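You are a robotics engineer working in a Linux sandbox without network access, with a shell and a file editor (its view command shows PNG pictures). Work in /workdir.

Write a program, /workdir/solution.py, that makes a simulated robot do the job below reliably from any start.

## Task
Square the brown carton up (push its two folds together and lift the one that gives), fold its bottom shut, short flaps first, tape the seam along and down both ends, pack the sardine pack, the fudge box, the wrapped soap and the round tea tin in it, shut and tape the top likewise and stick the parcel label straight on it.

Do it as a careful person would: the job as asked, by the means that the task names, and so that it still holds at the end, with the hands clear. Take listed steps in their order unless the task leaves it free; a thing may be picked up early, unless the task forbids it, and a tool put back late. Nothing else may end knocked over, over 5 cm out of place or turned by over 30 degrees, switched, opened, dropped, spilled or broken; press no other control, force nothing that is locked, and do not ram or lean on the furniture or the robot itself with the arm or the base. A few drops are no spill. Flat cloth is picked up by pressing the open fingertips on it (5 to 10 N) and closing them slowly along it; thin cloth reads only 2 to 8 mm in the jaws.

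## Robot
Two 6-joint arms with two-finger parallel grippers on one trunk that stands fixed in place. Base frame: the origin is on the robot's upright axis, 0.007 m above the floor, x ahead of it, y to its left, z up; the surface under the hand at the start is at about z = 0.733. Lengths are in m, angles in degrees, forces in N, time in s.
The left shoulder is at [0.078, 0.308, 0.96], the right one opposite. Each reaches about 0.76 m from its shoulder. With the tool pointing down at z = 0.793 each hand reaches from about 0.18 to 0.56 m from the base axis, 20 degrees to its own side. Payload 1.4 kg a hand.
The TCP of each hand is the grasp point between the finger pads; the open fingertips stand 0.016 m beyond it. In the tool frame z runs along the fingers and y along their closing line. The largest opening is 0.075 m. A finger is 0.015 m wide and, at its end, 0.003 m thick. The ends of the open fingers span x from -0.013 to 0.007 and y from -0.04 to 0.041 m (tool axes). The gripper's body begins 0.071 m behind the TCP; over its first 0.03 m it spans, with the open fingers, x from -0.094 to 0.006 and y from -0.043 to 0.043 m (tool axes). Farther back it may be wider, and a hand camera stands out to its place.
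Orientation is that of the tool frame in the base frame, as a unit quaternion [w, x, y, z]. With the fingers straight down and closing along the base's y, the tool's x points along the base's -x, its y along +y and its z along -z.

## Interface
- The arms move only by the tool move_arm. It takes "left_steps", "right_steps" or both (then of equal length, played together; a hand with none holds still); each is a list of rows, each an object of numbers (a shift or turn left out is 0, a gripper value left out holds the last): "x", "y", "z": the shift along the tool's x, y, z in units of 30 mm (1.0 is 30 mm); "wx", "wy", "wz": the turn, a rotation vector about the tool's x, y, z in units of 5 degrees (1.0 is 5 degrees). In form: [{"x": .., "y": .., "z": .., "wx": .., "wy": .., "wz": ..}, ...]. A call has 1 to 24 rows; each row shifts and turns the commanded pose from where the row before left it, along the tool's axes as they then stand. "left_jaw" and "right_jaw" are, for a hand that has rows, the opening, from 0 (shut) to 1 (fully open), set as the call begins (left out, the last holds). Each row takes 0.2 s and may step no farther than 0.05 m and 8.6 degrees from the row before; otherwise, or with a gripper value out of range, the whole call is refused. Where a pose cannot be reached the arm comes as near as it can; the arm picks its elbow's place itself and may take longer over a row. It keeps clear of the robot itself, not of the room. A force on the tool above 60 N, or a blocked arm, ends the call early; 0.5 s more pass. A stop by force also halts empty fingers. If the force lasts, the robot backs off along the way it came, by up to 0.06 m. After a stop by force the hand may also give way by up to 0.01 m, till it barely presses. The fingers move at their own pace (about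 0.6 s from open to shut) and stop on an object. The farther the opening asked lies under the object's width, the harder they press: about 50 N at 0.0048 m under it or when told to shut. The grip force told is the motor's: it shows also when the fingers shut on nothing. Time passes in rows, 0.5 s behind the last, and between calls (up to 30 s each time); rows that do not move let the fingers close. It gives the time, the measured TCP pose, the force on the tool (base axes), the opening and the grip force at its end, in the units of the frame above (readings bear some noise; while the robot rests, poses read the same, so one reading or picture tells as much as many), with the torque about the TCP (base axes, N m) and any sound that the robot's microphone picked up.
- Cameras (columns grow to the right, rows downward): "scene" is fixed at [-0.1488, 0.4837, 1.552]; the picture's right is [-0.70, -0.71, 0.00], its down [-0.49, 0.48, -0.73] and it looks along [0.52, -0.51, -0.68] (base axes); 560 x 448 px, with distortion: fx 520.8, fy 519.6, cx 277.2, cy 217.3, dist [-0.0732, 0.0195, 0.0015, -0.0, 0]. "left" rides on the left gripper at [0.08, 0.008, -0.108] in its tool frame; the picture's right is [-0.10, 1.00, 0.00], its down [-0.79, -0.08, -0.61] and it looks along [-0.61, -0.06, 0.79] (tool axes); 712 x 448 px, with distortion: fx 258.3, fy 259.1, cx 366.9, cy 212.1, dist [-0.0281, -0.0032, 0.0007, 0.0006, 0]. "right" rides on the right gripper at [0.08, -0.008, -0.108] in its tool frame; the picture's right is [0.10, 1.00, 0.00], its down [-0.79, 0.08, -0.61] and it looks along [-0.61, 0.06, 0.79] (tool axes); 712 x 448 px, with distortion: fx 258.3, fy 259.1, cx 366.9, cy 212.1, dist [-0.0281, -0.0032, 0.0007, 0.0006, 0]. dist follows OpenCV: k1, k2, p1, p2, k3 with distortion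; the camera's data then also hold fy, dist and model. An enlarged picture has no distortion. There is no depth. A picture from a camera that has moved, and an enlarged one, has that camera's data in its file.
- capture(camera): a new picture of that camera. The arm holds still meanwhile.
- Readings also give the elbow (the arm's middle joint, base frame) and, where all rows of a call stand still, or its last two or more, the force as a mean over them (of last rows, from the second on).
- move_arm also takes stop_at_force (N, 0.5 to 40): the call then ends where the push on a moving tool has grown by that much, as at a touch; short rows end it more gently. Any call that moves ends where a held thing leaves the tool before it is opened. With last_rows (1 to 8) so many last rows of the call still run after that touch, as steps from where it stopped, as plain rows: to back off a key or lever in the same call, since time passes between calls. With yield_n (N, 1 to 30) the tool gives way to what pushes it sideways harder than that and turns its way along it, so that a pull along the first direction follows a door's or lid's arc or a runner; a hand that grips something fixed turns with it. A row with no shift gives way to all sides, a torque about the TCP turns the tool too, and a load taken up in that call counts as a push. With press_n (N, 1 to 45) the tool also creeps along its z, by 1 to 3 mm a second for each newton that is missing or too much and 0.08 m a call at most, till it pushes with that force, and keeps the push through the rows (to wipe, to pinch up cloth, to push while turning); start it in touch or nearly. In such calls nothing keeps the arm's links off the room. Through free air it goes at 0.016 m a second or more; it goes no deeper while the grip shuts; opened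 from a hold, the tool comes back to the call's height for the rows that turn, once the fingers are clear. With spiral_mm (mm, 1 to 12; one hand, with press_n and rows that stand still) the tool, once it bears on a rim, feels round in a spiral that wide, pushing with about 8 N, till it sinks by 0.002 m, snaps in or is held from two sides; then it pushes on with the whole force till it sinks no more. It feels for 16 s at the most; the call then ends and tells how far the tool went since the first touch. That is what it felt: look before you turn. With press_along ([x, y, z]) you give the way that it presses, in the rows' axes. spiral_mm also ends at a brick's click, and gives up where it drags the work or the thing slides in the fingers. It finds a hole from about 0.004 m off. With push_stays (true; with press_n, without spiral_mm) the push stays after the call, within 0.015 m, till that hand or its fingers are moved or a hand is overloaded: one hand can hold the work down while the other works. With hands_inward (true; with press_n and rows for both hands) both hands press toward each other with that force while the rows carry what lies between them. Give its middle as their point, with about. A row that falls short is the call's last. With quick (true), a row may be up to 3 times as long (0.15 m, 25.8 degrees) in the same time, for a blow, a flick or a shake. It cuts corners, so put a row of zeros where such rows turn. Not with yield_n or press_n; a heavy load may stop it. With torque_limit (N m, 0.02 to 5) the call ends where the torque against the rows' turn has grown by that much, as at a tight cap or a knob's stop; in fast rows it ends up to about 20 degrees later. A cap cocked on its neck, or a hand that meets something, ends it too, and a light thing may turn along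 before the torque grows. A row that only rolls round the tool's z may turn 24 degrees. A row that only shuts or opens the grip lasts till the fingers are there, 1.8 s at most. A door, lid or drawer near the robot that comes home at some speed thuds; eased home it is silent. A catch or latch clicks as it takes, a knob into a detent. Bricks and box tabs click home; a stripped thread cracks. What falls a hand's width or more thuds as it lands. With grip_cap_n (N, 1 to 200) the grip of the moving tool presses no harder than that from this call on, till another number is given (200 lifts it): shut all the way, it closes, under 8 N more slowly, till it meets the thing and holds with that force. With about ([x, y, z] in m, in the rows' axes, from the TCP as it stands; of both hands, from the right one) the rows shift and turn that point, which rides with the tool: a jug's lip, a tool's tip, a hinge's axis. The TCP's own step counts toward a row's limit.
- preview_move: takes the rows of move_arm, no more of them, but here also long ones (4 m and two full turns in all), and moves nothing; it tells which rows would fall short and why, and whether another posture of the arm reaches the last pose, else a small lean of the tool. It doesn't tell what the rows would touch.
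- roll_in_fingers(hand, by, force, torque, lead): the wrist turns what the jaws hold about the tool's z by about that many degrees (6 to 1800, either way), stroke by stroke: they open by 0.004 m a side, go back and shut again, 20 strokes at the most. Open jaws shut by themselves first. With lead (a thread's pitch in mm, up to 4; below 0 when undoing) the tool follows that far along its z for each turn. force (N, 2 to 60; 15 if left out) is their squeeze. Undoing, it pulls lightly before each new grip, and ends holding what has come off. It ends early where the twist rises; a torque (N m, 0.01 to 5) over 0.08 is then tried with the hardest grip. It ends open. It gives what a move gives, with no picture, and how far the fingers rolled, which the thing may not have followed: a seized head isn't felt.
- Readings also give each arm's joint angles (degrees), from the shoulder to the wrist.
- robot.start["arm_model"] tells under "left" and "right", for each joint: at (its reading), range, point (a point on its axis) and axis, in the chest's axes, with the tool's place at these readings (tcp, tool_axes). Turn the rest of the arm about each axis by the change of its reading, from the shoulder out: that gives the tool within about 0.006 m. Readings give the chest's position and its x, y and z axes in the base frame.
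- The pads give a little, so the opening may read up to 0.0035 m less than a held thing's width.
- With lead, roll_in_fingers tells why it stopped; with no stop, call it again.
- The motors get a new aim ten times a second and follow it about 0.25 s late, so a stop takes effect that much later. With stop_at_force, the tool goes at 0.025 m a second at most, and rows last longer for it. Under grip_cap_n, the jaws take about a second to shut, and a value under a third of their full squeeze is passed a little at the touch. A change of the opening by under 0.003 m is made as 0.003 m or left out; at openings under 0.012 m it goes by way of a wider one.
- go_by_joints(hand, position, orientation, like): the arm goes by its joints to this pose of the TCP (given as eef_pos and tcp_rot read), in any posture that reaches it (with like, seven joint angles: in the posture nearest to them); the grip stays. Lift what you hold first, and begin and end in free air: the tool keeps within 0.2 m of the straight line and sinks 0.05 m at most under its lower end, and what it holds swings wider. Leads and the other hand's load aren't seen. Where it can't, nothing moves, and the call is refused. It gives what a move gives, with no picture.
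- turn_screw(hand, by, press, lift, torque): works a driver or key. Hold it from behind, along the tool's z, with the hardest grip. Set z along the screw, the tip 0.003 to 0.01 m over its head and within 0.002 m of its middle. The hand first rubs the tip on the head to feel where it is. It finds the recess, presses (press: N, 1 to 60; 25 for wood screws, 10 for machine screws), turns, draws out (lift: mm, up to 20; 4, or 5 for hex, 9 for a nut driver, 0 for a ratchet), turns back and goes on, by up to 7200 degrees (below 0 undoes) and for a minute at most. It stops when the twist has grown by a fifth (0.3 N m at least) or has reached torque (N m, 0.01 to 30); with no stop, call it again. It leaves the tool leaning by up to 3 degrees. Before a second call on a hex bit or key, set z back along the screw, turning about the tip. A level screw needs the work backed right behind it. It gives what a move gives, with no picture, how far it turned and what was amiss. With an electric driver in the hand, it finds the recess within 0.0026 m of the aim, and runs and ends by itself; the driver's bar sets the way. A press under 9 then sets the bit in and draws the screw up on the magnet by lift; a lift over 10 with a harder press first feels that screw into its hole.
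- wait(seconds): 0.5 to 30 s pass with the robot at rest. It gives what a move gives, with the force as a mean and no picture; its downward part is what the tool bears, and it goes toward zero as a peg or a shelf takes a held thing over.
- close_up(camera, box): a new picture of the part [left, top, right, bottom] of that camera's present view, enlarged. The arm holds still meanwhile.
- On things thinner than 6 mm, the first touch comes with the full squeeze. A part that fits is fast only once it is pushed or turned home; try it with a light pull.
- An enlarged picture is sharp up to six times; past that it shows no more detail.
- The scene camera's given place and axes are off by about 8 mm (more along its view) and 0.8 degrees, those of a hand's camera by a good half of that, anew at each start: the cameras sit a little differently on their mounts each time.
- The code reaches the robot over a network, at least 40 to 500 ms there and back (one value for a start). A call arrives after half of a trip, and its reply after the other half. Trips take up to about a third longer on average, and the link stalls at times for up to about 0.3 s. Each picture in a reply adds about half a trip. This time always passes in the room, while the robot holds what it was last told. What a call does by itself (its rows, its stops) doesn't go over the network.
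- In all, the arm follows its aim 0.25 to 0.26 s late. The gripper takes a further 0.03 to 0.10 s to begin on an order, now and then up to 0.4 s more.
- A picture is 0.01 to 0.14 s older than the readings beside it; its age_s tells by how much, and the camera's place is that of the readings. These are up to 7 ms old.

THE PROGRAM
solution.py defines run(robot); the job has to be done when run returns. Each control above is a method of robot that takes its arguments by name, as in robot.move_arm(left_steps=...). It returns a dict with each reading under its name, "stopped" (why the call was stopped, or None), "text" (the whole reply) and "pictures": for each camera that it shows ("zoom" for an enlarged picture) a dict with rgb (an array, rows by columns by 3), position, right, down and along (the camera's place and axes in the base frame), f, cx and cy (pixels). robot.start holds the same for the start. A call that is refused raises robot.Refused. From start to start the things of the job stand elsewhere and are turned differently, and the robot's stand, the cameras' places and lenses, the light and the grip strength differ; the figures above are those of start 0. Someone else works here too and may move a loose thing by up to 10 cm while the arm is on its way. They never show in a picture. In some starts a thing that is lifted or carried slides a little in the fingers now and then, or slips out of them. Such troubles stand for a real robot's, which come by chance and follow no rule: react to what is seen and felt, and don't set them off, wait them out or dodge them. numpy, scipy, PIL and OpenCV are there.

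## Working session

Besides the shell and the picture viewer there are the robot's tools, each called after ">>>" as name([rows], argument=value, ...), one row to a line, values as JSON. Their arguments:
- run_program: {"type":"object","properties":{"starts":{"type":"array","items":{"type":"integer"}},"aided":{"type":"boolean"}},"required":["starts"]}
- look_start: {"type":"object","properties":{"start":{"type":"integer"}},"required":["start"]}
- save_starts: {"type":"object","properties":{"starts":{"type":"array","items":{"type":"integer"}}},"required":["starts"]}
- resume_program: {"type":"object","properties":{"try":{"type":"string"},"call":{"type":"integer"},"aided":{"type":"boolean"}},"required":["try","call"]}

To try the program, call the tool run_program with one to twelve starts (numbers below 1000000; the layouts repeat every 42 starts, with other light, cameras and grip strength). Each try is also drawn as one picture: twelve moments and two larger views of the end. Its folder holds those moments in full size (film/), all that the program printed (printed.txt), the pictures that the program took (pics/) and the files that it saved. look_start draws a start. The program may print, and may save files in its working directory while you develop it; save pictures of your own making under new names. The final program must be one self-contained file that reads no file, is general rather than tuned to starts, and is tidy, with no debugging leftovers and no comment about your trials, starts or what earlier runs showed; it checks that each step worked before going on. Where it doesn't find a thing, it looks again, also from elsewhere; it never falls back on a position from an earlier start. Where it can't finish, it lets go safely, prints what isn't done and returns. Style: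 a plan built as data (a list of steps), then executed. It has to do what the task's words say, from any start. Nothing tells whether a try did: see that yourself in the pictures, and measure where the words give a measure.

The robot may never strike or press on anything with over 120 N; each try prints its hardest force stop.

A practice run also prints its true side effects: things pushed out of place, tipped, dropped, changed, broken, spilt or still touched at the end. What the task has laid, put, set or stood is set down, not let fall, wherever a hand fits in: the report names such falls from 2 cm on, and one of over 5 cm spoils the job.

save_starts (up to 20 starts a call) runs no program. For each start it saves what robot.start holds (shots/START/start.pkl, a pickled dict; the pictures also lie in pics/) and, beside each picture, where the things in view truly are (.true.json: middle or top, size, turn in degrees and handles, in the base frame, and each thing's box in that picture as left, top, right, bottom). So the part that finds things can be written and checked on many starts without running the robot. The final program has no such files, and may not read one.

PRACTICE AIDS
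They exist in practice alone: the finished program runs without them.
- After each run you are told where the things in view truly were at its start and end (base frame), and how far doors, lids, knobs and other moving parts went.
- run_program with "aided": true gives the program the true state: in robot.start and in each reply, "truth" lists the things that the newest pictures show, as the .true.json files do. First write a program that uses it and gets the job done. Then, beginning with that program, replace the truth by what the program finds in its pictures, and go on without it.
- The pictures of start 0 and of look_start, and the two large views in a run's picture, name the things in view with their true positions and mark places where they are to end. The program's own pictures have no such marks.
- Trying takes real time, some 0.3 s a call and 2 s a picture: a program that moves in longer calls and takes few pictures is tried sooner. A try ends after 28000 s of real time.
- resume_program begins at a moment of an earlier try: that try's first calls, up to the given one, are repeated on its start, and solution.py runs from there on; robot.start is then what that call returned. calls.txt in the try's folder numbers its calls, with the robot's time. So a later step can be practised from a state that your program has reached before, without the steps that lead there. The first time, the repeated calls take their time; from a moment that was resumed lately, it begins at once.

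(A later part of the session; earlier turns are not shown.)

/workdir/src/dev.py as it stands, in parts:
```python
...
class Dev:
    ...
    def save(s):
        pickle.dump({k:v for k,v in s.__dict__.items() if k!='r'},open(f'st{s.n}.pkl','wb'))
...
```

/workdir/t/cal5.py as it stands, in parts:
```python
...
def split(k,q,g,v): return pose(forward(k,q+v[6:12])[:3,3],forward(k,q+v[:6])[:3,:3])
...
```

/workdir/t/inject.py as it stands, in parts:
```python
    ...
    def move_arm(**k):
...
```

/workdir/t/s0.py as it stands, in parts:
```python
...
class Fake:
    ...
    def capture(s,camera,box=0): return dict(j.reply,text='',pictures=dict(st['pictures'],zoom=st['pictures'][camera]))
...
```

```bash
cd /workdir; cat p/handler.py; cat p/taper.py
```

```text
from survey import *

# ---------------------------------------------------------------- keeping track of the things, picking and placing

FAIR, DOABLE = 3.0, 9.0
GUN_WEIGHT = 5.0


def ground(T, table):
    """The level frame on the table under a pose, with x along its heading."""
    return pose([*T[:2, 3], table], rot(Z, heading(T[:3, 0])))


def lying(carton):
    return bool(abs(carton.pose[2, 2]) < 0.7)


def resting(carton, table):
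    """The carton, let down or raised till it touches the table."""
    return carton._replace(pose=pose((table - corners(shape("carton", carton))[:, 2].min()) * Z) @ carton.pose)


def astray(name, one, other):
    """How far a thing in one state sticks out of where it is in the other."""
    first, second = (shape(name, thing) for thing in (one, other))
    points = np.concatenate([corners([s]) if s.sides == 4 else apply(s.pose, np.r_[np.eye(3), -np.eye(3)] * s.half) for s in first])
    return np.min([distance(points, solid) for solid in second], 0).max()


def cheapest_of(first_costs, plan, most=120):
    """Make plans in the order of their first costs for as long as that may pay. Gives the least sum of costs and its plan."""
    best = np.inf, None
    for n in np.argsort(first_costs)[:most]:
        if first_costs[n] + 0.5 < best[0]:
            cost, made = plan(n)
            best = cheapest([best, (first_costs[n] + cost, made)])
    return best


class Handler(Surveyor):
    """Keeps track of the things, which may be moved meanwhile, and of what the hands hold."""

    def __init__(self, robot):
        super().__init__(robot)
        self.shut, self.packed = set(), {}

    @property
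    def carton(self):
        return self.things["carton"]

    def find_near(self, name, views):
        """The best sighting of a loose thing where it was, or else round about."""
        thing, blockers = self.things[name], self.blockers(name)
        seen = refit(name, views, thing, blockers, form=np.full(len(thing.form), 0.02))
        if seen.score < 0.45:
            area = np.repeat(thing.pose[:2, 3], 2) + [-0.16, 0.16, -0.16, 0.16]
            ways = [way._replace(form=thing.form) for way in stances(name, self.table)]
            seen = max(seen, search(name, views, ways, area, blockers, lift=0.003, form=np.full(len(thing.form), 0.02)), key=lambda s: s.score + 0.08 * (s is seen))
        return seen

    def review(self):
        """Look over the bench, and note which of the loose things have been moved."""
        names = (self.things.keys() & self.home.keys()) - {"carton", "leaflet", *self.packed}
        views = self.look() if names else []
        for name in names:
            seen = self.find_near(name, views)
            if seen.score > 0.45 and astray(name, seen.thing, self.things[name]) > 0.012:
                peek("seen", self, name, views, seen)  #D
                self.things[name] = seen.thing

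    def hold(self, side, name, thing, grip):
        """From now on the thing, given in the tool's frame, rides with the hand."""
        self.things.pop(name, None)
        weight, middle = (GUN_WEIGHT, apply(thing.pose, GUN_MIDDLE)) if name == "tape gun" else (0.8 * (name in GOODS), TIP)
        self.load[side] = Load(balls_round(shape(name, thing), pose()), weight, middle, TIP, name, thing, grip)

    def check_held(self, side):
        """See that the hand still has its thing, and how that sits in the jaws by now."""
        load, hand = self.load[side], self.hand(side)
        if self.opening(side) < 0.012:
            raise Failed(f"the {load.name} slipped out of the jaws")

        def slid(v, frame=hand):
            return load.thing._replace(pose=frame @ nudge(v) @ load.thing.pose)

        views = self.look(around=corners(shape(load.name, slid(np.zeros(6)))))
        result = fit(views, lambda v: shape(load.name, slid(v)), np.zeros(6), [0.006, 0.002, 0.006, 0.02, 0.15, 0.02], self.blockers(load.name), 0.006)
        peek("fit", load.name, views, result.eyes, shape(load.name, slid(result.values)), result.match)  #D
        log("   held", load.name, result.match, result.count, mm(result.values[:3]), np.degrees(result.values[3:]).round(), peek("held", load.name, slid(result.values)))  #D
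        if result.match > 0.4:
            self.hold(side, load.name, slid(result.values, pose()), load.grip @ inv(nudge(result.values)))

    def unload(self, side):
        load = self.load[side]
        if load.name:
            self.things[load.name] = load.thing._replace(pose=self.hand(side) @ load.thing.pose)
        self.load[side] = Load()

    def release(self, side, opening):
        """Let go, and open wider if the thing has turned and is wedged in the jaws."""
        self.unload(side)
        self.ease(side)
        for wider in (0, 0.007, 0.014):
            self.grip(side, opening + wider)
            log("   released", mm(self.opening(side)), self.reply[side + "_gripper_force"]) if wider or self.reply[side + "_gripper_force"] > 0.8 else None  #D
            if self.reply[side + "_gripper_force"] < 1.5:
                break

    def make_way(self, choice, solids=()):
        """Take the other hand away if it is near where this one is to go, or where these solids will be."""
        other, Q = OTHER[choice.side], self.arms[choice.side].inverse(choice.poses)[0]
        passed = np.vstack([self.arms[choice.side].balls(Q, HAND_ENDS)[0].reshape(-1, 3), *[corners([solid]) for solid in solids]])
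        if self.nearness(other, self.joints(other), passed) < 0.2:
            self.lookout(other, choice.poses[-1][:3, 3], 0.5, 0.42, passed)

    def fit_carton(self, views, guess, play):
        """Fit the carton, and try other angles for each flap that doesn't show clearly where it should."""
        options = dict(blockers=self.blockers("carton"), lift=0.002, tilt=1.0)
        seen = refit("carton", views, guess, form=play, **options)
        for n, hinge in enumerate(HINGES[1:], 1):
            if play[n] > 5 and seen.fit.proof[3 + n] < 28 and seen.score > SEEN:
                others = [refit("carton", views, bent(seen.thing, {hinge: a}), shift=0.003, twist=1, form=np.where(np.arange(9) == n, 15, 2),
                                spans=(20, 8, 4), **options) for a in range(0, 97, 24)]
                seen = max([seen] + others, key=lambda s: s.fit.proof.sum() + 7 * (s is seen))
        return seen

    def watch(self, *guesses, free=SIDES):
        """Look at the carton, and take the best fit from these guesses of its state. The free hands may move to see more."""
        guesses = guesses or [self.carton]
        middle = guesses[0].pose[:3, 3]
        plays = [0.2 if end in self.shut else 4 * 2 ** (up * guesses[0].pose[2, 2]) for end, up in ENDS.items()]
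        play = np.r_[1 if self.shut else 8, np.repeat(plays, 4)]
        for attempt in range(3):
            for side in free if attempt else ():
                self.lookout(side, middle, 0.3 + 0.12 * attempt, 0.3 - 0.1 * attempt)
            views = self.look(around=None if attempt else middle + 1.2 * (corners(shape("carton", guesses[0])) - middle))
            found = [self.fit_carton(views, guess, play) for guess in guesses]
            for guess in guesses if max(seen.score for seen in found) < 0.55 else ():
                way = guess._replace(pose=inv(ground(guess.pose, 0)) @ guess.pose)
                yaws = heading(guess.pose[:3, 0]) + np.arange(-80, 81, 10)
                for place in likely_places(views, shape("carton", way), np.repeat(middle[:2], 2) + [-0.2, 0.2, -0.2, 0.2], yaws, 3):
                    found.append(self.fit_carton(views, way._replace(pose=place @ way.pose), play))
            seen = max(found, key=lambda s: s.score + 0.03 * (s is found[0]))
            peek("seen", self, "carton", views, seen)  #D
            if seen.score > 0.5 - 0.05 * attempt:
                self.things["carton"] = seen.thing
                return seen.thing
        raise Failed("the carton is not as it should be")

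    def find_carton(self):
        """Find the carton, on whichever face it has come to rest and however far it is open."""
        stiff = flap_angles(self.carton, SHORT, "bottom").min() > 60
        ways = grid([90], (0, 90, 180, 270)) if stiff else grid((2, 25, 50, 75, 100), (90, 180))
        guesses = [bent(self.carton, {"corner": corner})._replace(pose=ground(self.carton.pose, 0) @ turn(X, roll)) for corner, roll in ways]
        return self.watch(*[resting(guess, self.table) for guess in [self.carton] + guesses])

    def check_still(self, carton, within=0.012):
        """With the hands about to touch it: see that the carton is where it was."""
        far, turned = gap(self.watch(carton, free=()).pose, carton.pose)
        if far > within or turned > 5:
            raise Failed("the carton was moved")

    def step_back(self, *sides):
        for side in sides or SIDES:
            self.lookout(side, self.carton.pose[:3, 3])

    def crowding(self, places, solids, others, room, overhang):
        """What it costs to move solids by each of these poses: for nearness to the others and to the rim of the free table."""
        balls = balls_round(solids, pose())
        centres = carry(places, balls)
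        near = np.min([(distance(centres, solid) - balls[:, 3]).min(-1) for solid in others], 0)
        outward = unit(np.roll(self.free, -1, 0) - self.free)[:, ::-1] * [1, -1]
        beyond = (centres[..., :2] @ outward.T - (outward * self.free).sum(1)).max((-1, -2))
        return 6 * np.maximum(0, 1 - near / room) ** 2 + 20 * (near < 0) + 5 * (near < room / 4) + (np.maximum(0, beyond) / overhang) ** 2

    def come_to(self, choices, openings=(0.0, 0.0), most=DOABLE):
        """Take each hand through free air to the first pose of its choice, and settle it there."""
        for choice in choices:
            if choice.cost > most:
                raise Failed(f"the {choice.side} hand lacks reach or room")
        for choice, opening in zip(choices, openings):
            self.go(choice.side, choice.poses[0], opening)
        self.creep({choice.side: choice.poses[0] for choice in choices}, tries=2)
from turner import *

# ---------------------------------------------------------------- taping

# The roller's way: along the seam and above it, the gun's backward lean, and the push along the seam and upward.
# It goes lightly round the edges, where a push would make it jump.
END = LENGTH / 2 + CARD / 2 + ROLLER
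TAPE_WAY = np.array([(-END - 0.05, -0.03, 12, 0, 0), (-END - 0.004, -0.068, 12, 0, 0), (-END, -0.068, 12, 6.2, 0), (-END, -0.011, 12, 6.2, 0),
                     (-END, -0.013, 12, 1, 0), (-END + 0.002, 0.015, 14, 0.5, 0), (-0.107, ROLLER + 0.002, 16, 0.5, 0),
                     (-0.107, ROLLER, 16, 0.5, -6), (-0.116, ROLLER, 16, 0, -6), (0.01, ROLLER, 16, 0.7, -6),
                     (0.092, ROLLER, -25, 0.7, -6), (0.114, ROLLER, -30, 0, -6), (0.114, ROLLER, -30, 0, -1), (END + 0.002, 0.012, -40, 0, 0),
                     (END + 0.002, -0.016, -45, 0, 0), (END, -0.016, -45, -5.4, 0), (END, -0.068, -45, -5.4, 0), (END + 0.004, -0.068, -45, 0, 0),
                     (END + 0.045, -0.066, -31, 0, 0)])

# The way's stretches: from which row to which, and how often the tape is heard to pay out if it sticks all along: one way, and to and fro.
UP_WALL, OVER_EDGE, FIRST_HALF = (0, 3, 3, 3), (3, 8, 0, 0), (8, 9, 6, 11)
SECOND_HALF, DOWN_WALL, CUT = (9, 11, 5, 9), (11, 16, 3, 3), (16, 18, 0, 0)
HANDOVER = SECOND_HALF[0]

# The left hand holds first on both long flaps, then beside the seam; steeply and with both pads, else it slides or digs in.
# The jaws' opening; and the choices for the far fingertip's place along and across the seam, and the hand's heading, tilt and roll.
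FIRST_HOLD = OPEN, grid((0.065, 0.08), [-OPEN / 2], [0], range(0, 37, 4), [180])
SECOND_HOLD = 0.055, grid((0.06, 0.08, 0.1), [-0.074], range(50, 91, 5), (31, 35, 39), [0])


def gun_poses(S, way):
    return S @ pose(way[:, :1] * X + way[:, 1:2] * Z, rot(Y, -way[:, 2]) @ axes(Y, -Z))


def gun_grips(for_taping):
    """Tool poses on the gun's handle, and what each costs. For taping, the hand's camera has to be over the roll."""
    tilt, ahead = (grid(range(14, 30, 3), [1]) if for_taping else grid(range(-5, 36, 5), (1, -1))).T
    return pose(-0.004 * Z, rot(Y, -tilt) @ axes(-Z, ahead[:, None] * X)), ((tilt - 20) / (9 if for_taping else 40)) ** 2


class Taper(Turner):
    """Tapes a seam with the gun in the right hand, while the left one holds the carton."""

    def gun_places(self, steps):
        """Level frames for the gun, shifted and turned about its roll from where it belongs, and what each costs for lack of room."""
        gun = self.home["tape gun"]
        roll = apply(gun.pose, ROLL)
        places = pose(roll + steps * [1, 1, 0], rot(Z, steps[:, 2])) @ pose(-roll)
        return places @ gun.pose @ GUN_HOLD, self.crowding(places, shape("tape gun", gun), self.solids("tape gun"), 0.03, 0.03)

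    def take_gun(self):
        """Take the gun in a grip that reaches all along the seam. If the wrist cannot do so where it lies, lay it more handily first."""
        grips, prefer = gun_grips(True)
        stages = [Stage(gun @ GUN_HOLD @ grips @ turn(Y, slid), 0, ()) for gun in gun_poses(seam_frame(self.carton), TAPE_WAY) for slid in (-3, 3)]
        prefer = prefer + np.minimum(2 * self.rate("right", stages, stay=0), DOABLE)
        errand = Errand("tape gun", grips, prefer - prefer.min())
        if self.pick_plan("right", errand)[0] > FAIR:
            steps = grid(np.arange(-0.12, 0.05, 0.02), np.arange(0, 0.13, 0.02), range(-10, 51, 10))
            goals, costs = self.gun_places(steps)
            costs += self.rate("right", [Stage(goals @ grips[prefer.argmin()], OPEN, self.solids("tape gun"))], stay=0) + np.linalg.norm(steps / [0.15, 0.15, 90], axis=1)
            best = np.argsort(costs)[:20]
            aside = Errand("tape gun", *gun_grips(False), goals[best], costs[best] - costs.min())
            self.put(self.take(aside, ["right"]), aside)
        self.take(errand, ["right"])

    def return_gun(self, attempt):
        """Lay the gun back where it belongs; by way of another grip, if the wrist cannot do so with this one."""
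        steps = grid(np.arange(-0.12, 0.05, 0.01), np.arange(-0.02, 0.13, 0.01), range(-15, 51, 5))
        goals, costs = self.gun_places(steps)
        amiss = np.linalg.norm(steps / [0.028, 0.028, 17], axis=1)
        near = Errand("tape gun", *gun_grips(False), goals, costs - costs.min() + np.minimum(amiss, 1) ** 2 + 2 * (amiss > 1) + 0.1 * amiss)
        if self.load["right"].name:
            self.check_held("right")
            self.put("right", near)
            self.close_look("right", "tape gun")
        for again in (True, False):
            far, turned = gap(*(gun.pose @ pose(GUN_MIDDLE) for gun in (self.things["tape gun"], self.home["tape gun"])))
            log("   gun is off by", mm(far), turned)  #D
            if far < 0.035 and turned < 21:
                return
            if again:
                home = near._replace(goals=goals[amiss < 1], costs=amiss[amiss < 1] ** 2)
                self.put(self.take(home, ["right"]), home)
                self.close_look("right", "tape gun")
        raise Failed("the tape gun is not back in its place")

    def hold_for(self, S, moments, opening, choices):
        """The left hand's best way to press on the shut carton while the gun passes."""
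        along, _, head, tilt, roll = choices.T
        turns, solids = rot(Z, -head) @ rot(Y, 180 + tilt) @ rot(Z, roll), self.solids("carton", "tape gun")
        poses = S @ tip_at(choices[:, :3] * [1, 1, 0] + opening / 2 * np.abs(turns[:, :, 1]) * [-1, 1, 0], turns)
        stages = [Stage(P, opening, solids + gun, other=q) for P, some in ((pose(0.075 * Z) @ poses, moments[:1]), (poses, moments)) for gun, q in some]
        return self.choose("left", stages, ((tilt - 25) / 30) ** 2 + 10 * (along - along.min()))

    def tape_plan(self, carton, grip):
        """The right hand's way with the gun, and the left hand's two holds."""
        S, held = seam_frame(carton), balls_round(shape("tape gun", Thing(pose())), grip)
        guns = gun_poses(S, TAPE_WAY)
        way = self.choose("right", [Stage(gun @ grip, 0.022, self.solids("carton", "tape gun"), held=held) for gun in guns], stay=0)
        bulk = [solid._replace(half=np.add(solid.half, 0.012 * bool(solid.colour))) for solid in shape("tape gun", Thing(pose()))]
        passing = [(moved(gun, bulk), q) for gun, q in zip(guns, self.arms["right"].inverse(way.poses)[0])][HANDOVER:]
        return way, self.hold_for(S, passing[:1], *FIRST_HOLD), self.hold_for(S, passing, *SECOND_HOLD)

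    def set_for_taping(self, attempt, end):
        """Set the carton so that the gun gets all along its seam. If the gun is in the hand already, it is put back for this only at need."""
        def cost(carton, grip=GUN_HOLD @ gun_grips(True)[0][2]):
            return max(0, np.dot([choice.cost for choice in self.tape_plan(carton, grip)], [3, 1, 1]) - 3.5)

        if self.load["right"].name:
            folded = flap_angles(self.watch(free=["left"]), LONG, end).min() > AJAR - 5
            if folded and cost(self.carton, inv(self.load["right"].thing.pose)) < 2 * FAIR:
                return
            self.return_gun(0)
            if not folded:
                raise Failed("a long flap has risen")
        self.set_handy(attempt, TAPING, further_cost=cost)

    def roll(self, S, way):
        """Run the roller through these rows of its way. Where it presses, it follows the card as that yields, and is held back if it runs ahead."""
        grip, plane = inv(self.load["right"].thing.pose), S[:3, :3:2]
        for start, goal in zip(way, way[1:]):
            for step in np.linspace(start, goal, int(np.linalg.norm((goal - start)[:2]) / 0.017) + 2)[1:]:
                gun, push, inward = gun_poses(S, step[None])[0], plane @ step[3:], plane @ np.sign(np.trunc(step[3:] / 3))
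                sunk = np.clip((self.point("right") - gun[:3, 3]) @ inward, -0.006, 0.014) if self.push["right"] @ inward > 3 else 0.006
                onward = plane @ np.sign(np.trunc((goal - start)[:2] / 0.01)) * inward.any()
                gun = pose(sunk * inward + 0.8 * min(0, self.lag("right") @ onward) * onward) @ gun
                heard = len(self.sounds)  #D
                self.creep({"right": gun @ grip}, 0.004, 2, 4, {"right": unit(push)}, speed=0.04, push={"right": push})
                log("     roll", mm(step[:2]), mm(apply(inv(S), self.point("right"))), (self.effort("right") @ S[:3, :3]).round(), self.sounds[heard:].replace("heard: ", ""))  #D
                if self.opening("right") < 0.012:
                    raise Failed("the tape gun slipped out of the jaws")
                if inward.any() and np.linalg.norm(self.lag("right")) > 0.022:
                    raise Failed("the tape gun's roller left its way")

    def lay_tape(self, S, *stretches):
        """Roll along stretches, and to and fro over each, more firmly, if too little tape paid out. Gives whether it stuck all along."""
        stuck = True
        for first, last, once, twice in stretches:
            way = TAPE_WAY[first:last + 1]
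            self.roll(S, way)
            log("   rips", self.sounds.count("rip"), "of", once)  #D
            if self.sounds.count("rip") < once:
                firm, self.sounds = way[np.abs(way[:, 3:] - way[-1, 3:]).max(1) < 1] * [1, 1, 1, 1.25, 1.4], ""
                back = np.where(np.abs(firm[:, 3:4]) < 1, [1, 1, 1, -1, 1], 1) * firm
                self.roll(S, [*back[::-1], *firm])
                log("   again", self.sounds.count("rip"))  #D
                stuck &= self.sounds.count("rip") >= twice
            self.sounds = ""
        return stuck

    def tape(self, attempt, end):
        """Press the long flaps shut, and lay tape up one end of the carton, along the seam and down the other end."""
        self.shut.discard(end)
        if not self.load["right"].name:
            self.take_gun()
        for _ in range(2):
            way, first, second = self.tape_plan(self.watch(free=["left"]), inv(self.load["right"].thing.pose))
            log("   tape", why(way, first, second))  #D
            self.come_to([way, first], (None, OPEN))
            self.check_held("right")
        self.move({"left": pose(0.035 * Z) @ first.poses[1]}, 0.05)
        self.creep({"left": first.poses[1]}, 0.005, 2, loose={"left": Z}, speed=GENTLY, push={"left": -20 * Z})
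        carton = self.watch(bent(self.carton, {(wall, end): 90 for wall in WALLS}), free=())
        if flap_angles(carton, LONG, end).min() < 78:
            raise Failed("the long flaps did not go down")
        S, self.things["carton"] = seam_frame(carton), bent(carton, {(wall, end): 90 for wall in WALLS})
        self.shut.add(end)
        self.load["right"] = self.load["right"]._replace(point=self.load["right"].thing.pose[:3, 3])
        self.sounds = ""
        stuck = self.lay_tape(S, UP_WALL, OVER_EDGE, FIRST_HALF)
        self.ease(*SIDES, right=-6 * Z)
        self.move({"left": first.poses[0]}, 0.05)
        second = self.tape_plan(self.watch(free=()), inv(self.load["right"].thing.pose))[2]
        log("   second", why(second))  #D
        self.come_to([second], SECOND_HOLD[:1])
        self.move({"left": pose(0.03 * Z) @ second.poses[1]})
        self.creep({"left": second.poses[1]}, 0.004, 2, loose={"left": Z}, speed=0.035)
        self.move({"left": second.poses[1]}, rest=3, push={"left": (0.7 * len(self.packed) - 20) * Z})
        S = seam_frame(self.watch(free=()))
        stuck &= self.lay_tape(S, SECOND_HALF, DOWN_WALL, CUT)
        self.load["right"] = self.load["right"]._replace(point=TIP)
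        self.lift_off("left")
        log("   lifted off", mm(self.lag("left")), self.effort("left").round())  #D
        self.lookout("left", S[:3, 3], 0.5, 0.45)
        if not stuck:
            raise Failed("the tape did not stick all along")
```

```bash
cd /workdir; ls runs/099_start47 | head -30; sed -n '936,946p' runs/099_start47/calls.txt | cut -c1-250; grep -n "gripped fudge\|lifted" runs/09[69]_start*/log.txt | grep -A1 "fudge" | cut -c1-120
```

```text
calls.txt
ck0045.pkl
ck0236.pkl
ck0331.pkl
ck0373.pkl
ck0423.pkl
ck0465.pkl
ck0549.pkl
ck0583.pkl
ck0715.pkl
ck0732.pkl
ck0777.pkl
ck0880.pkl
ck0973.pkl
ck1020.pkl
ck1068.pkl
ck1074.pkl
ck1117.pkl
ck1156.pkl
ck1246.pkl
ck1277.pkl
ck1406.pkl
ck1423.pkl
ck1445.pkl
ck1484.pkl
ck1559.pkl
film
film.png
log.txt
o006_001_carton.jpg
936 1626.1 s capture
937 1626.4 s close_up
938 1628.0 s move_arm
939 1629.1 s move_arm
940 1630.8 s move_arm
941 1634.1 s move_arm
942 1636.8 s move_arm
943 1638.8 s move_arm
944 1639.0 s capture
945 1639.4 s capture
946 1639.8 s close_up
runs/096_start0/log.txt:14:60    gripped fudge box 45 45 3.8
runs/096_start0/log.txt:15:61    lifted 45 4.1
--
runs/096_start0/log.txt:242:682    gripped fudge box 45 44 5.3
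runs/096_start0/log.txt:243:683    lifted 45 5.5
--
runs/096_start0/log.txt:279:787    gripped fudge box 44 45 6.3
runs/096_start0/log.txt:280:788    lifted 44 6.5
--
runs/096_start1/log.txt:244:694    gripped fudge box 49 49 5.8
runs/096_start1/log.txt:245:695    lifted 49 5.7
--
runs/096_start10/log.txt:305:820    gripped fudge box 46 46 7.3
runs/096_start10/log.txt:306:821    lifted 46 6.3
--
runs/096_start11/log.txt:272:737    gripped fudge box 49 48 7.9
runs/096_start11/log.txt:273:738    lifted 49 7.9
runs/096_start11/log.txt:281:765    gripped fudge box 49 49 6.7
runs/096_start11/log.txt:282:766    lifted 49 7
--
runs/096_start13/log.txt:264:736    gripped fudge box 45 45 6.2
runs/096_start13/log.txt:265:737    lifted 45 6.8
runs/096_start13/log.txt:273:762    gripped fudge box 45 45 6.3
runs/096_start13/log.txt:274:763    lifted 45 5.5
--
runs/096_start15/log.txt:249:677    gripped fudge box 46 47 4.6
runs/096_start15/log.txt:250:678    lifted 46 5.4
--
runs/096_start15/log.txt:286:776    gripped fudge box 47 48 8.5
runs/096_start15/log.txt:287:777    lifted 46 5.1
--
runs/096_start17/log.txt:14:58    gripped fudge box 51 50 4.9
runs/096_start17/log.txt:15:59    lifted 51 4.8
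--
runs/096_start17/log.txt:268:731    gripped fudge box 51 50 6.7
runs/096_start17/log.txt:269:732    lifted 51 6.6
--
runs/096_start2/log.txt:14:58    gripped fudge box 50 49 7.9
runs/096_start2/log.txt:15:59    lifted 50 8.9
--
runs/096_start2/log.txt:327:919    gripped fudge box 50 50 5.5
runs/096_start2/log.txt:328:920    lifted 50 5.1
--
runs/096_start3/log.txt:14:59    gripped fudge box 46 46 4.2
runs/096_start3/log.txt:15:60    lifted 46 4.4
--
runs/096_start3/log.txt:273:742    gripped fudge box 45 47 6.6
runs/096_start3/log.txt:274:743    lifted 45 7
--
runs/099_start46/log.txt:258:693    gripped fudge box 47 44 6.8
runs/099_start46/log.txt:259:694    lifted 47 7.3
runs/099_start46/log.txt:267:723    gripped fudge box 47 45 7.7
runs/099_start46/log.txt:268:724    lifted 47 8
--
runs/099_start47/log.txt:14:58    gripped fudge box 43 46 7.1
runs/099_start47/log.txt:15:59    lifted 43 7.3
--
runs/099_start47/log.txt:306:795    gripped fudge box 43 45 6.9
runs/099_start47/log.txt:307:796    lifted 43 7.1
--
runs/099_start47/log.txt:343:901    gripped fudge box 47 45 5.2
runs/099_start47/log.txt:356:942    gripped fudge box 44 45 5.7
runs/099_start47/log.txt:357:943    lifted 41 7.4
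--
runs/099_start48/log.txt:253:712    gripped fudge box 44 44 9.2
runs/099_start48/log.txt:254:713    lifted 44 8.7
runs/099_start48/log.txt:262:741    gripped fudge box 44 44 7.2
runs/099_start48/log.txt:263:742    lifted 44 7.3
--
runs/099_start49/log.txt:14:59    gripped fudge box 45 45 5.7
runs/099_start49/log.txt:15:60    lifted 45 5.3
--
runs/099_start49/log.txt:329:875    gripped fudge box 45 46 4.2
runs/099_start49/log.txt:330:876    lifted 45 4.1
--
runs/099_start50/log.txt:58:150    gripped fudge box 48 46 7.6
runs/099_start50/log.txt:59:151    lifted 48 8
--
runs/099_start50/log.txt:399:965    gripped fudge box 48 47 7.4
runs/099_start50/log.txt:400:966    lifted 48 7.7
--
runs/099_start51/log.txt:236:666    gripped fudge box 44 44 6.7
runs/099_start51/log.txt:237:667    lifted 44 7.3
runs/099_start51/log.txt:245:696    gripped fudge box 43 45 10.1
runs/099_start51/log.txt:246:697    lifted 43 10.1
--
runs/099_start54/log.txt:15:61    gripped fudge box 49 49 7.6
runs/099_start54/log.txt:16:62    lifted 49 7.7
--
runs/099_start54/log.txt:261:701    gripped fudge box 49 49 7.2
runs/099_start54/log.txt:262:702    lifted 49 7.2
runs/099_start54/log.txt:270:730    gripped fudge box 50 49 6.4
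runs/099_start54/log.txt:271:731    lifted 50 6.6
--
runs/099_start56/log.txt:266:725    gripped fudge box 49 47 4.2
runs/099_start56/log.txt:267:726    lifted 47 4.2
--
runs/099_start58/log.txt:16:61    gripped fudge box 49 49 6.4
runs/099_start58/log.txt:17:62    lifted 49 6.4
--
runs/099_start58/log.txt:253:717    gripped fudge box 49 49 7.8
runs/099_start58/log.txt:254:718    lifted 49 6.8
--
runs/099_start58/log.txt:290:822    gripped fudge box 49 50 5.7
runs/099_start58/log.txt:291:823    lifted 49 5.9
--
runs/099_start61/log.txt:36:93    gripped fudge box 45 44 8.9
runs/099_start61/log.txt:37:94    lifted 45 9.3
--
runs/099_start86/log.txt:14:57    gripped fudge box 51 50 5.8
runs/099_start86/log.txt:15:58    lifted 51 5.4
--
runs/099_start86/log.txt:89:219    gripped fudge box 51 50 10.4
runs/099_start86/log.txt:90:220    lifted 51 10.6
--
runs/099_start86/log.txt:327:876    gripped fudge box 51 50 7.5
runs/099_start86/log.txt:328:877    lifted 51 7.7
```

```bash
cd /workdir; sed -n '335,365p' runs/099_start47/log.txt | cut -c1-260; grep -n -i "crack" runs/*/log.txt | head -20; ls runs/099_start47 | grep -v "^ck\|^o0\|^o1" | head; cat p/harness.py
```

```text
874      down 16 [-0 0 3] [1 1 -2]
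875      down 0 [3 1 3] [3 1 -5]
880   seen sardine pack 0.33/0.45 83 [501 -219 20] 119 ERR [5 -1 -1] -0.3 [-0.02]
880 STEP 12 pack | sim 1513 wall 1754 cpu 304
886   seen carton 0.78/0.78 538 [435 -201 50] yaw 118 roll 1 pitch 0 c 88 top [-0 -1 -2 1] bot [90 90 90 90] ERR [1 -2 -3] -0.4 [-0 -1 -1 -2 -1 0 -0 0 -0]
889    pack fudge box 1.72
889    pick fudge box ((r 1.7))
896   seen fudge box 0.90/0.90 151 [449 74 17] 134 ERR [2 3 -0] 0.4 [-0.04]
901    gripped fudge box 47 45 5.2
902   call move_arm stopped in row 5 (right hand): the held thing left the tool; the commanded pose is now the measured one ()
902 FAILED pack stopped in row 5 (right hand): the held thing left the tool; the commanded pose is now the measured one (pack:82 take:121 move:182 play:159)
905     at failure TRUE [434 -199 52] yaw 119 roll 0 pitch 0 c 88 top [0 0 -0 1] bot [90 90 90 90]
917   seen carton 0.79/0.79 557 [434 -199 52] yaw 118 roll 0 pitch 0 c 87 top [-0 0 -2 -1] bot [90 90 90 90] ERR [0 -0 -1] -0.3 [-1 -1 0 -2 -2 0 -0 0 -0]
923   seen carton 0.78/0.78 559 [434 -199 51] yaw 118 roll 0 pitch 0 c 87 top [-0 0 -2 -1] bot [90 90 90 90] ERR [0 -1 -1] -0.3 [-0 -1 0 -2 -2 0 -0 0 -0]
925   seen fudge box 0.00/0.03 38 [312 -239 26] 18 ERR [-132 -304 8] 61 [-0.04]
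925   seen sardine pack 0.24/0.36 69 [502 -214 20] 120 ERR [6 4 -1] 0.7 [-0.04]
931   seen fudge box 0.88/0.88 162 [446 68 18] 137 ERR [2 3 1] 0.3 [-0.06]
931    pack fudge box 1.54
931    pick fudge box ((r 1.5))
937   seen fudge box 0.92/0.92 132 [445 69 18] 137 ERR [1 4 1] -0.1 [-0.04]
941   HEARD (crack)
942    gripped fudge box 44 45 5.7
943    lifted 41 7.4
946    held fudge box 0.759 96 [4 -1 8] [-0 -0 -0] (ERR [1 6 8])
953    held fudge box 0.745 85 [-2 1 3] [1 1 0] (ERR [2 -1 2])
956   seen carton 0.78/0.78 473 [434 -199 52] yaw 118 roll 1 pitch 1 c 87 top [-1 0 -1 1] bot [90 90 90 90] ERR [0 -0 -1] -0.4 [-0 -1 0 -1 -0 0 -0 0 -0]
956    put fudge box ((r 0.3)) [444 -122 778]
960      down 178 [-1 -0 3] [0 0 1]
961      down 146 [2 1 2] [1 0 -0]
962      down 113 [2 0 -1] [1 1 -1]
964      down 81 [1 0 4] [-0 -0 0]
runs/084_start3/log.txt:259:742   HEARD (crack)
runs/099_start47/log.txt:355:941   HEARD (crack)
calls.txt
film
film.png
log.txt
o217_041_carton.jpg
o236_042_carton.jpg
o242_043_carton.jpg
o249_044_carton.jpg
o278_045_carton.jpg
o285_046_carton.jpg
"""development harness: logging, truth comparison, overlays, checkpoints for resume"""
import os,glob,pickle,time,json,traceback
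import trace_dev
from models import *
from PIL import Image
TRUE={'tape gun':'blue tape gun','tea tin':'round tea tin','feeder':'parcel label','label':'parcel label','leaflet':'carton leaflet'}
class H: n=0; stop=99; fails=0; most=99; index=0; T={}; job=None; t0=time.time(); c0=time.process_time(); k=0; pics=True; shots=[]
def write(s):
    with open('log.txt','a') as f: print(H.n,s,file=f)
def note(r):
    for t in r.get('truth',[]): H.T[t['name'].replace('brown carton ','')]=dict(t,n=H.n)
def on_call(rig,name,r):
    H.n+=1; note(r)
    if 'left_eef_pos' in r and name not in('capture','close_up'):
        with open('read.txt','a') as f: print(H.n,*[f"{s[0]} {np.round(1000*np.array(r[s+'_eef_pos'])).astype(int).tolist()} q {np.round(np.delete(r[s+'_joint angles'],2)).astype(int).tolist()} F {np.round(r[s+'_contact_force']).astype(int).tolist()} w {1000*r[s+'_grip_width']:.1f} {r[s+'_gripper_force']:.0f}".replace(',','') for s in SIDES],file=f)
    ex=[l[:150] for l in r['text'].split('\n') if l and not l.startswith(('time','stops so far','stopped in','left_','right_','chest','taken','heard')) and 'joints allow' not in l and 'times; it has' not in l]
    snd=[l[7:] for l in r['text'].split('\n') if l.startswith('heard')]
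    if snd and 'rip' not in snd[0] and 'snap' not in snd[0]: log('  HEARD',snd)
    if (ex and name!='close_up') or r['stopped']: log('  call',name,r['stopped'],ex)
    for k,p in r.get('pictures',{}).items():
        with open(f'shot{H.n:03d}.pkl','wb') as f: pickle.dump(dict(pic=p,last={a:b for a,b in (r if 'left_eef_pos' in r else rig.reply).items() if a!='pictures'},T=H.T,trim=rig.trim),f)
def true_carton(T=None):
    T=T or H.T; ws=[(T[w+' wall']['n'],T[w+' wall']['now'] if w!='back' else 180-T[w+' wall']['now']) for w in ('left','right','back') if w+' wall' in T]
    if not ws: return None
    form=np.array([max(ws)[1]]+[T.get(f'{w} {e} flap',{'now':0})['now'] for w,e in HINGES[1:]]); A=[];B=[];n=[]
    for k,s in carton_plates(Thing(pose(),form)).items():
        name='brown carton' if k=='front' else k+' wall' if isinstance(k,str) else f'{k[0]} {k[1]} flap'
        if name in T: A.append(s.pose[:3,3]);B.append(T[name]['centre']);n.append(T[name]['n'])
    m=np.array(n)>=sorted(n)[-3]; A=np.array(A)[m];B=np.array(B)[m]
    R=Rotation.align_vectors(B-B.mean(0),A-A.mean(0))[0].as_matrix()
    return Thing(pose(B.mean(0)-R@A.mean(0),R),form)
def true_thing(name):
    if name=='carton': return true_carton()
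    t=H.T.get(TRUE.get(name,name))
    if t is None or name=='leaflet': return None
    T=pose(t['centre'],rot(Z,t['yaw']+90*(name in('feeder','label'))))
    return Thing(T@pose([.1405,-.0495,0]) if name=='tape gun' else T,[t['size'][0]/2/GOODS[name][1][0]] if name in GOODS else [])
def say_carton(c): B=c.pose; return (mm(B[:3,3]-[0,0,H.job.table]),'yaw',round(heading(B[:3,0])),'roll',round(math.degrees(math.atan2(B[2,1],B[2,2]))),'pitch',round(math.degrees(math.asin(B[2,0]))),'c',round(c.form[0]),'top',np.round(c.form[1:5]),'bot',np.round(c.form[5:]))
def truth(tag='',name='carton'):
    t=true_thing(name)
    if t is None: return log('   ',tag) if tag else None
    log('   ',tag,'TRUE',*(say_carton(t) if name=='carton' else (name,mm(t.pose[:3,3]-[0,0,H.job.table]),round(heading(t.pose[:3,0])),'tilt',H.T[TRUE.get(name,name)].get('tilt'))))
def draw(view,eye,solids):
    img=view.rgb.copy(); img[view.clear<0.5]=img[view.clear<0.5]*[1,1,0.8]+[0,0,35]
    P,o,w,inner=outline(view,eye,solids,TRUNK[:1],0.008)
    for (u,v),i in zip(view.project(P,eye),inner): cv2.circle(img,(int(u*16),int(v*16)),12,(255,255,0) if i else (0,255,0),-1,cv2.LINE_AA,4)
    return img,len(P)
def on_fit(name,views,eyes,solids,score):
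    if not H.pics: return
    I=[draw(v,e,solids) for v,e in zip(views,eyes)]
    if len(I)>3: I=sorted(I,key=lambda i:-i[1])[:3]
    h=max(i[0].shape[0] for i in I); img=np.hstack([np.pad(i[0],((0,h-i[0].shape[0]),(0,0),(0,0))) for i in I]); H.k+=1
    cv2.putText(img,f'{H.n} {name} {score:.2f}',(5,25),0,0.8,(255,255,255),2); Image.fromarray(img).save(f'o{H.n:03d}_{H.k:03d}_{name.replace(" ","")}.jpg',quality=90)
def on_seen(job,name,views,seen):
    on_fit(name,views,seen.fit.eyes,shape(name,seen.thing),seen.score); t=true_thing(name); s=seen.thing; e=()
    if t is not None:
        dy=wrap(heading(s.pose[:3,0])-heading(t.pose[:3,0]),180 if name in GOODS else 360)*(name!='tea tin')
        e=('ERR',mm(s.pose[:3,3]-t.pose[:3,3]),round(dy,1),np.round(np.array(s.form)-(t.form if name!='label' else 0),2 if name in GOODS else 0))
    log('  seen',name,'%.2f/%.2f'%(seen.score,seen.fit.match),seen.fit.count,*(say_carton(s) if name=='carton' else (mm(s.pose[:3,3]-[0,0,job.table]),round(heading(s.pose[:3,0])))),*e)
def on_held(name,thing):
    t=H.T.get(TRUE.get(name,name))
    if t is None or H.n-t['n']>3: return ''
    if name!='tape gun': return 'ERR',mm(thing.pose[:3,3]-t['centre'])
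    G=thing.pose; e=apply(G,[-.1405,.0495,0])-t['centre']; e2=apply(G,[-.234,.0326,0])-t.get('handles',[[0,0,0]])[0]
    return 'ERR',mm(e),'roller',mm(2.5*e-1.5*e2)
def key(r): return np.r_[r['time'],r['left_joint angles'],r['right_joint angles']]
def checkpoint(job,index,label=''):
    d={k:v for k,v in job.__dict__.items() if k!='robot'}; d['reply']={k:v for k,v in job.reply.items() if k!='pictures'}
    with open(f'ck{H.n:04d}.pkl','wb') as f: pickle.dump(key(job.reply),f); pickle.dump((d,index,H.n,H.T),f)
    log('STEP',index,label,'| sim',round(job.reply['time']),'wall',round(time.time()-H.t0),'cpu',round(time.process_time()-H.c0)); return index>=H.stop
def on_failed(job,n,label,failure):
    log('FAILED',label,failure if type(failure).__name__=='Failed' else 'CRASH '+repr(failure),[f'{f.name}:{f.lineno}' for f in traceback.extract_tb(failure.__traceback__)[1:]]); H.fails+=1
    job.look(); truth('at failure'); return H.fails>=H.most
def restore(job):
    H.job=job; trace_dev.hooks.update(log=write,call=on_call,fit=on_fit,seen=on_seen,truth=truth,held=on_held,checkpoint=checkpoint,failed=on_failed,start=lambda:H.index); r=job.robot.start; index=0; name=''
    if r['time']>0:
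        fs=sorted(glob.glob('/workdir/runs/*_'+os.getcwd().split('_')[-1]+'/ck????.pkl'))[::-1]
        e=[np.abs(pickle.load(open(f,'rb'))-key(r)).sum() for f in fs]; name=fs[int(np.argmin(e))],min(e)
        with open(name[0],'rb') as f: pickle.load(f); d,index,H.n,H.T=pickle.load(f)
        job.__dict__.update(dict(dict(shut=set(),packed={}),**d))
    note(r); log('begin',time.strftime('%X'),name); H.index=index; return index
def begin(cls,robot):
    if robot.start['time']>0: job=cls.__new__(cls); job.robot=robot
    else: job=cls(robot)
    return job,restore(job)
```

```bash
cd /workdir; sed -n '252,264p' runs/084_start3/log.txt | cut -c1-200; awk '$1>=738 && $1<=745' runs/084_start3/read.txt | cut -c1-200; sed -n '738,745p' runs/084_start3/calls.txt; echo; sed -n '897,903p' runs/099_start47/calls.txt;  sed -n '792,797p' runs/099_start47/calls.txt; awk '$1>=792 && $1<=797' runs/099_start47/read.txt | cut -c1-200; cat runs/099_start47/printed.txt | tail -30 | cut -c1-400
```

```text
718      down 0 [6 1 2] [-2 0 3]
723   seen sardine pack 0.88/0.88 81 [418 -237 22] 115 ERR [3 -3 4] -0.7 [-0.04]
723 STEP 12 pack | sim 1173 wall 2039 cpu 177
729   seen carton 0.81/0.81 362 [355 -208 49] yaw 115 roll 0 pitch 0 c 87 top [2 3 -2 -1] bot [90 90 90 90] ERR [-0 -2 -2] -0.5 [-0 1 1 -2 -2 0 -0 0 -0]
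732    pack fudge box 0.623
732    pick fudge box ((r 0.6))
737   seen fudge box 0.84/0.84 63 [451 24 15] 135 ERR [1 1 -1] 0.2 [-0.04]
742   HEARD (crack)
742    gripped fudge box 42 46 8.7
743    lifted 42 8.1
746    held fudge box 0.721 50 [0 0 1] [0 1 0] (ERR [3 -3 -3])
753    held fudge box 0.842 56 [0 -0 -6] [-0 -3 -0] (ERR [1 -0 1])
756   seen carton 0.79/0.79 368 [354 -206 50] yaw 115 roll 0 pitch 0 c 87 top [2 2 -2 1] bot [90 90 90 90] ERR [-1 -0 -1] -0.4 [-0 1 0 -2 0 0 -0 0 -0]
738 1188.9 s move_arm
739 1190.0 s move_arm
740 1191.9 s move_arm
741 1192.9 s move_arm
742 1195.8 s move_arm
743 1198.0 s move_arm
744 1198.3 s capture
745 1198.8 s capture

897 1539.8 s move_arm
898 1540.8 s move_arm
899 1542.6 s move_arm
900 1545.4 s move_arm
901 1548.1 s move_arm
902 1551.1 s move_arm
903 1551.2 s capture
792 1382.5 s move_arm
793 1384.2 s move_arm
794 1386.9 s move_arm
795 1389.7 s move_arm
796 1391.6 s move_arm
797 1391.8 s capture
792 l [375 53 798] q [39 36 99 37 80 -56] F [2 -1 0] w 68.9 0 r [306 -399 980] q [-60 8 127 73 32 84] F [2 -5 -2] w 0.0 41
793 l [377 52 765] q [39 40 101 31 80 -56] F [1 0 3] w 68.9 0 r [306 -399 980] q [-60 8 127 73 32 84] F [3 -6 -2] w 0.0 41
794 l [376 54 765] q [39 40 101 32 80 -56] F [1 -2 0] w 42.8 7 r [306 -399 980] q [-60 8 127 73 32 84] F [2 -5 0] w 0.0 41
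795 l [376 54 765] q [39 40 100 32 80 -56] F [-1 1 -1] w 42.8 7 r [306 -399 980] q [-60 8 127 73 32 84] F [3 -5 -1] w 0.0 41
796 l [376 54 829] q [39 33 95 44 80 -56] F [-1 -1 -6] w 42.8 7 r [306 -399 980] q [-60 8 127 73 32 84] F [2 -5 -1] w 0.0 40
Could not pack the fudge box: stopped in row 5 (right hand): the held thing left the tool; the commanded pose is now the measured one.awk: fatal: cannot open file `runs/084_start3/read.txt' for reading: No such file or directory
```

```bash
cd /workdir; cp solution.py stub_keep.py; cat > solution.py <<'EOF'
import numpy as np
CAPS=[6]*3
def show(tag,r):
    print(tag,round(r['time'],2),round(1000*r['right_grip_width'],1),r['right_gripper_force'],np.round(r['right_contact_force']),np.round(1000*np.array(r['right_eef_pos'])),[l for l in r['text'].split('\n') if 'heard' in l])
def run(robot):
    show('start',robot.start)
    for cap in CAPS:
        show('shut %s'%cap,robot.move_arm(right_steps=[{}]*10,right_jaw=0,grip_cap_n=cap))
        show('   ',robot.move_arm(right_steps=[{}]*4))
        show('open',robot.move_arm(right_steps=[{}]*4,right_jaw=0.92))
EOF
```

```text
(no output)
```

>>> resume_program(try="099_start47", call=940, aided=true)

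```text
start 47: the program ran to its end; ended at 1655 s after 9 calls; force stops 0; side effects: gift fudge broken; picture: runs/100_start47/film.png
truly, at the start (base frame, m): brown carton middle [0.559, -0.234, 0.747], turned -107.0 degrees; sardine pack middle [0.446, 0.19, 0.76], turned -41.0 degrees; brown carton inside top [0.516, -0.221, 0.834], turned -107.0 degrees; fudge box middle [0.443, 0.029, 0.763], turned -14.0 degrees; wrapped soap middle [0.576, 0.091, 0.76], turned 36.0 degrees; round tea tin middle [0.576, -0.055, 0.765], turned -117.0 degrees; parcel label middle [0.689, -0.034, 0.821], turned -107.0 degrees; brown carton front bottom flap middle [0.469, -0.206, 0.747], turned to 0.0 degrees (shut 90.0, open 0.0); brown carton left bottom flap middle [0.483, -0.174, 0.754], turned to 0.0 degrees (shut 90.0, open 0.0); brown carton back bottom flap middle [0.42, -0.369, 0.757], turned to 0.0 degrees (shut 90.0, open 0.0); brown carton left wall middle [0.569, -0.2, 0.754], turned to 2.0 degrees (shut 90.0, open 0.0); brown carton back wall middle [0.509, -0.396, 0.757], turned to 178.0 degrees (shut 90.0, open 0.0); brown carton left top flap middle [0.655, -0.227, 0.754], turned to 0.0 degrees (shut 90.0, open 0.0); brown carton front top flap middle [0.649, -0.261, 0.747], turned to 0.0 degrees (shut 90.0, open 0.0); brown carton back top flap middle [0.599, -0.424, 0.757], turned to 0.0 degrees (shut 90.0, open 0.0)
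truly, at the end (base frame, m): brown carton middle [0.51, -0.157, 0.798], turned -61.0 degrees; sardine pack middle [0.496, -0.218, 0.767], turned -61.0 degrees; brown carton inside top [0.434, -0.199, 0.753], turned -61.0 degrees; fudge box middle [0.447, 0.067, 0.763], turned -44.0 degrees; wrapped soap middle [0.576, 0.091, 0.76], turned 36.0 degrees; round tea tin middle [0.574, -0.039, 0.765], turned -116.0 degrees; parcel label middle [0.689, -0.034, 0.821], turned -107.0 degrees; brown carton left wall middle [0.377, -0.095, 0.798], turned to 87.8 degrees (shut 90.0, open 0.0); brown carton left bottom flap middle [0.399, -0.132, 0.751], turned to 89.9 degrees (shut 90.0, open 0.0); brown carton left top flap middle [0.377, -0.095, 0.888], turned to 0.4 degrees (shut 90.0, open 0.0); brown carton front bottom flap middle [0.472, -0.178, 0.747], turned to 90.1 degrees (shut 90.0, open 0.0); brown carton front top flap middle [0.509, -0.158, 0.892], turned to 1.3 degrees (shut 90.0, open 0.0); brown carton back bottom flap middle [0.399, -0.225, 0.747], turned to 90.2 degrees (shut 90.0, open 0.0); label feeder middle [0.714, -0.042, 0.783], turned -107.0 degrees; brown carton back wall middle [0.361, -0.246, 0.798], turned to 92.2 degrees (shut 90.0, open 0.0); brown carton right bottom flap middle [0.472, -0.271, 0.751], turned to 89.9 degrees (shut 90.0, open 0.0)
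truly, parts that move: brown carton front bottom flap turns from 90 (shut) to 0 (open) degrees: 0 at the start, -3 to 90.3 on the way, 90.1 at the end; brown carton left bottom flap turns from 90 (shut) to 0 (open) degrees: 0 at the start, -2.6 to 136.9 on the way, 89.9 at the end; brown carton back bottom flap turns from 90 (shut) to 0 (open) degrees: 0 at the start, -8.3 to 90.3 on the way, 90.2 at the end; brown carton left wall turns from 90 (shut) to 0 (open) degrees: 2 at the start, 2 to 134.9 on the way, 87.8 at the end; brown carton back wall turns from 90 (shut) to 0 (open) degrees: 178 at the start, 45.1 to 178 on the way, 92.2 at the end; brown carton left top flap turns from 90 (shut) to 0 (open) degrees: 0 at the start, 0 to 0.4 on the way, 0.4 at the end; brown carton front top flap turns from 90 (shut) to 0 (open) degrees: 0 at the start, 0 to 2.6 on the way, 1.3 at the end; brown carton back top flap turns from 90 (shut) to 0 (open) degrees: 0 at the start, -1 to 1.5 on the way, 0.2 at the end
start 1630.8 68.9 0.1 [0. 0. 3.] [425.  93. 780.] []
shut 6 1635.5 37.8 4.7 [ 0. -1.  4.] [426.  93. 780.] ['heard: crack']
    1637.1 37.8 5.2 [-1. -1.  4.] [426.  93. 780.] []
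open 1638.8 68.8 0.0 [-0. -1.  3.] [426.  93. 780.] []
shut 6 1643.6 39.6 6.9 [1. 2. 4.] [427.  94. 781.] []
    1645.1 39.6 6.5 [2. 3. 5.] [427.  94. 781.] []
open 1646.8 68.6 0.0 [-1. -2.  3.] [427.  94. 780.] []
shut 6 1651.4 40.0 4.8 [2. 2. 4.] [427.  94. 780.] []
    1653.0 40.0 5.3 [2. 3. 4.] [427.  94. 780.] []
open 1655.3 68.9 0.1 [-1. -1.  3.] [427.  94. 780.] []
```

```bash
cd /workdir; cat > solution.py <<'EOF'
import numpy as np
from PIL import Image
CAPS=[2,3,4,5,6]
def show(tag,r):
    print(tag,round(r['time'],2),round(1000*r['right_grip_width'],1),r['right_gripper_force'],np.round(r['right_contact_force']),np.round(1000*np.array(r['right_eef_pos'])),[l for l in r['text'].split('\n') if 'heard' in l])
def run(robot):
    show('start',robot.start)
    I=[robot.capture(camera='right')['pictures']['right']['rgb']]
    for cap in CAPS:
        show('shut %s'%cap,robot.move_arm(right_steps=[{}]*1,right_jaw=0,grip_cap_n=cap))
        for k in range(5): show('   ',robot.move_arm(right_steps=[{}]*1))
        if len(I)<2: I.append(robot.capture(camera='right')['pictures']['right']['rgb'])
        show('open',robot.move_arm(right_steps=[{}]*4,right_jaw=0.92))
    Image.fromarray(np.hstack(I)).save('/workdir/v/a.png')
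EOF
```

```text
(no output)
```

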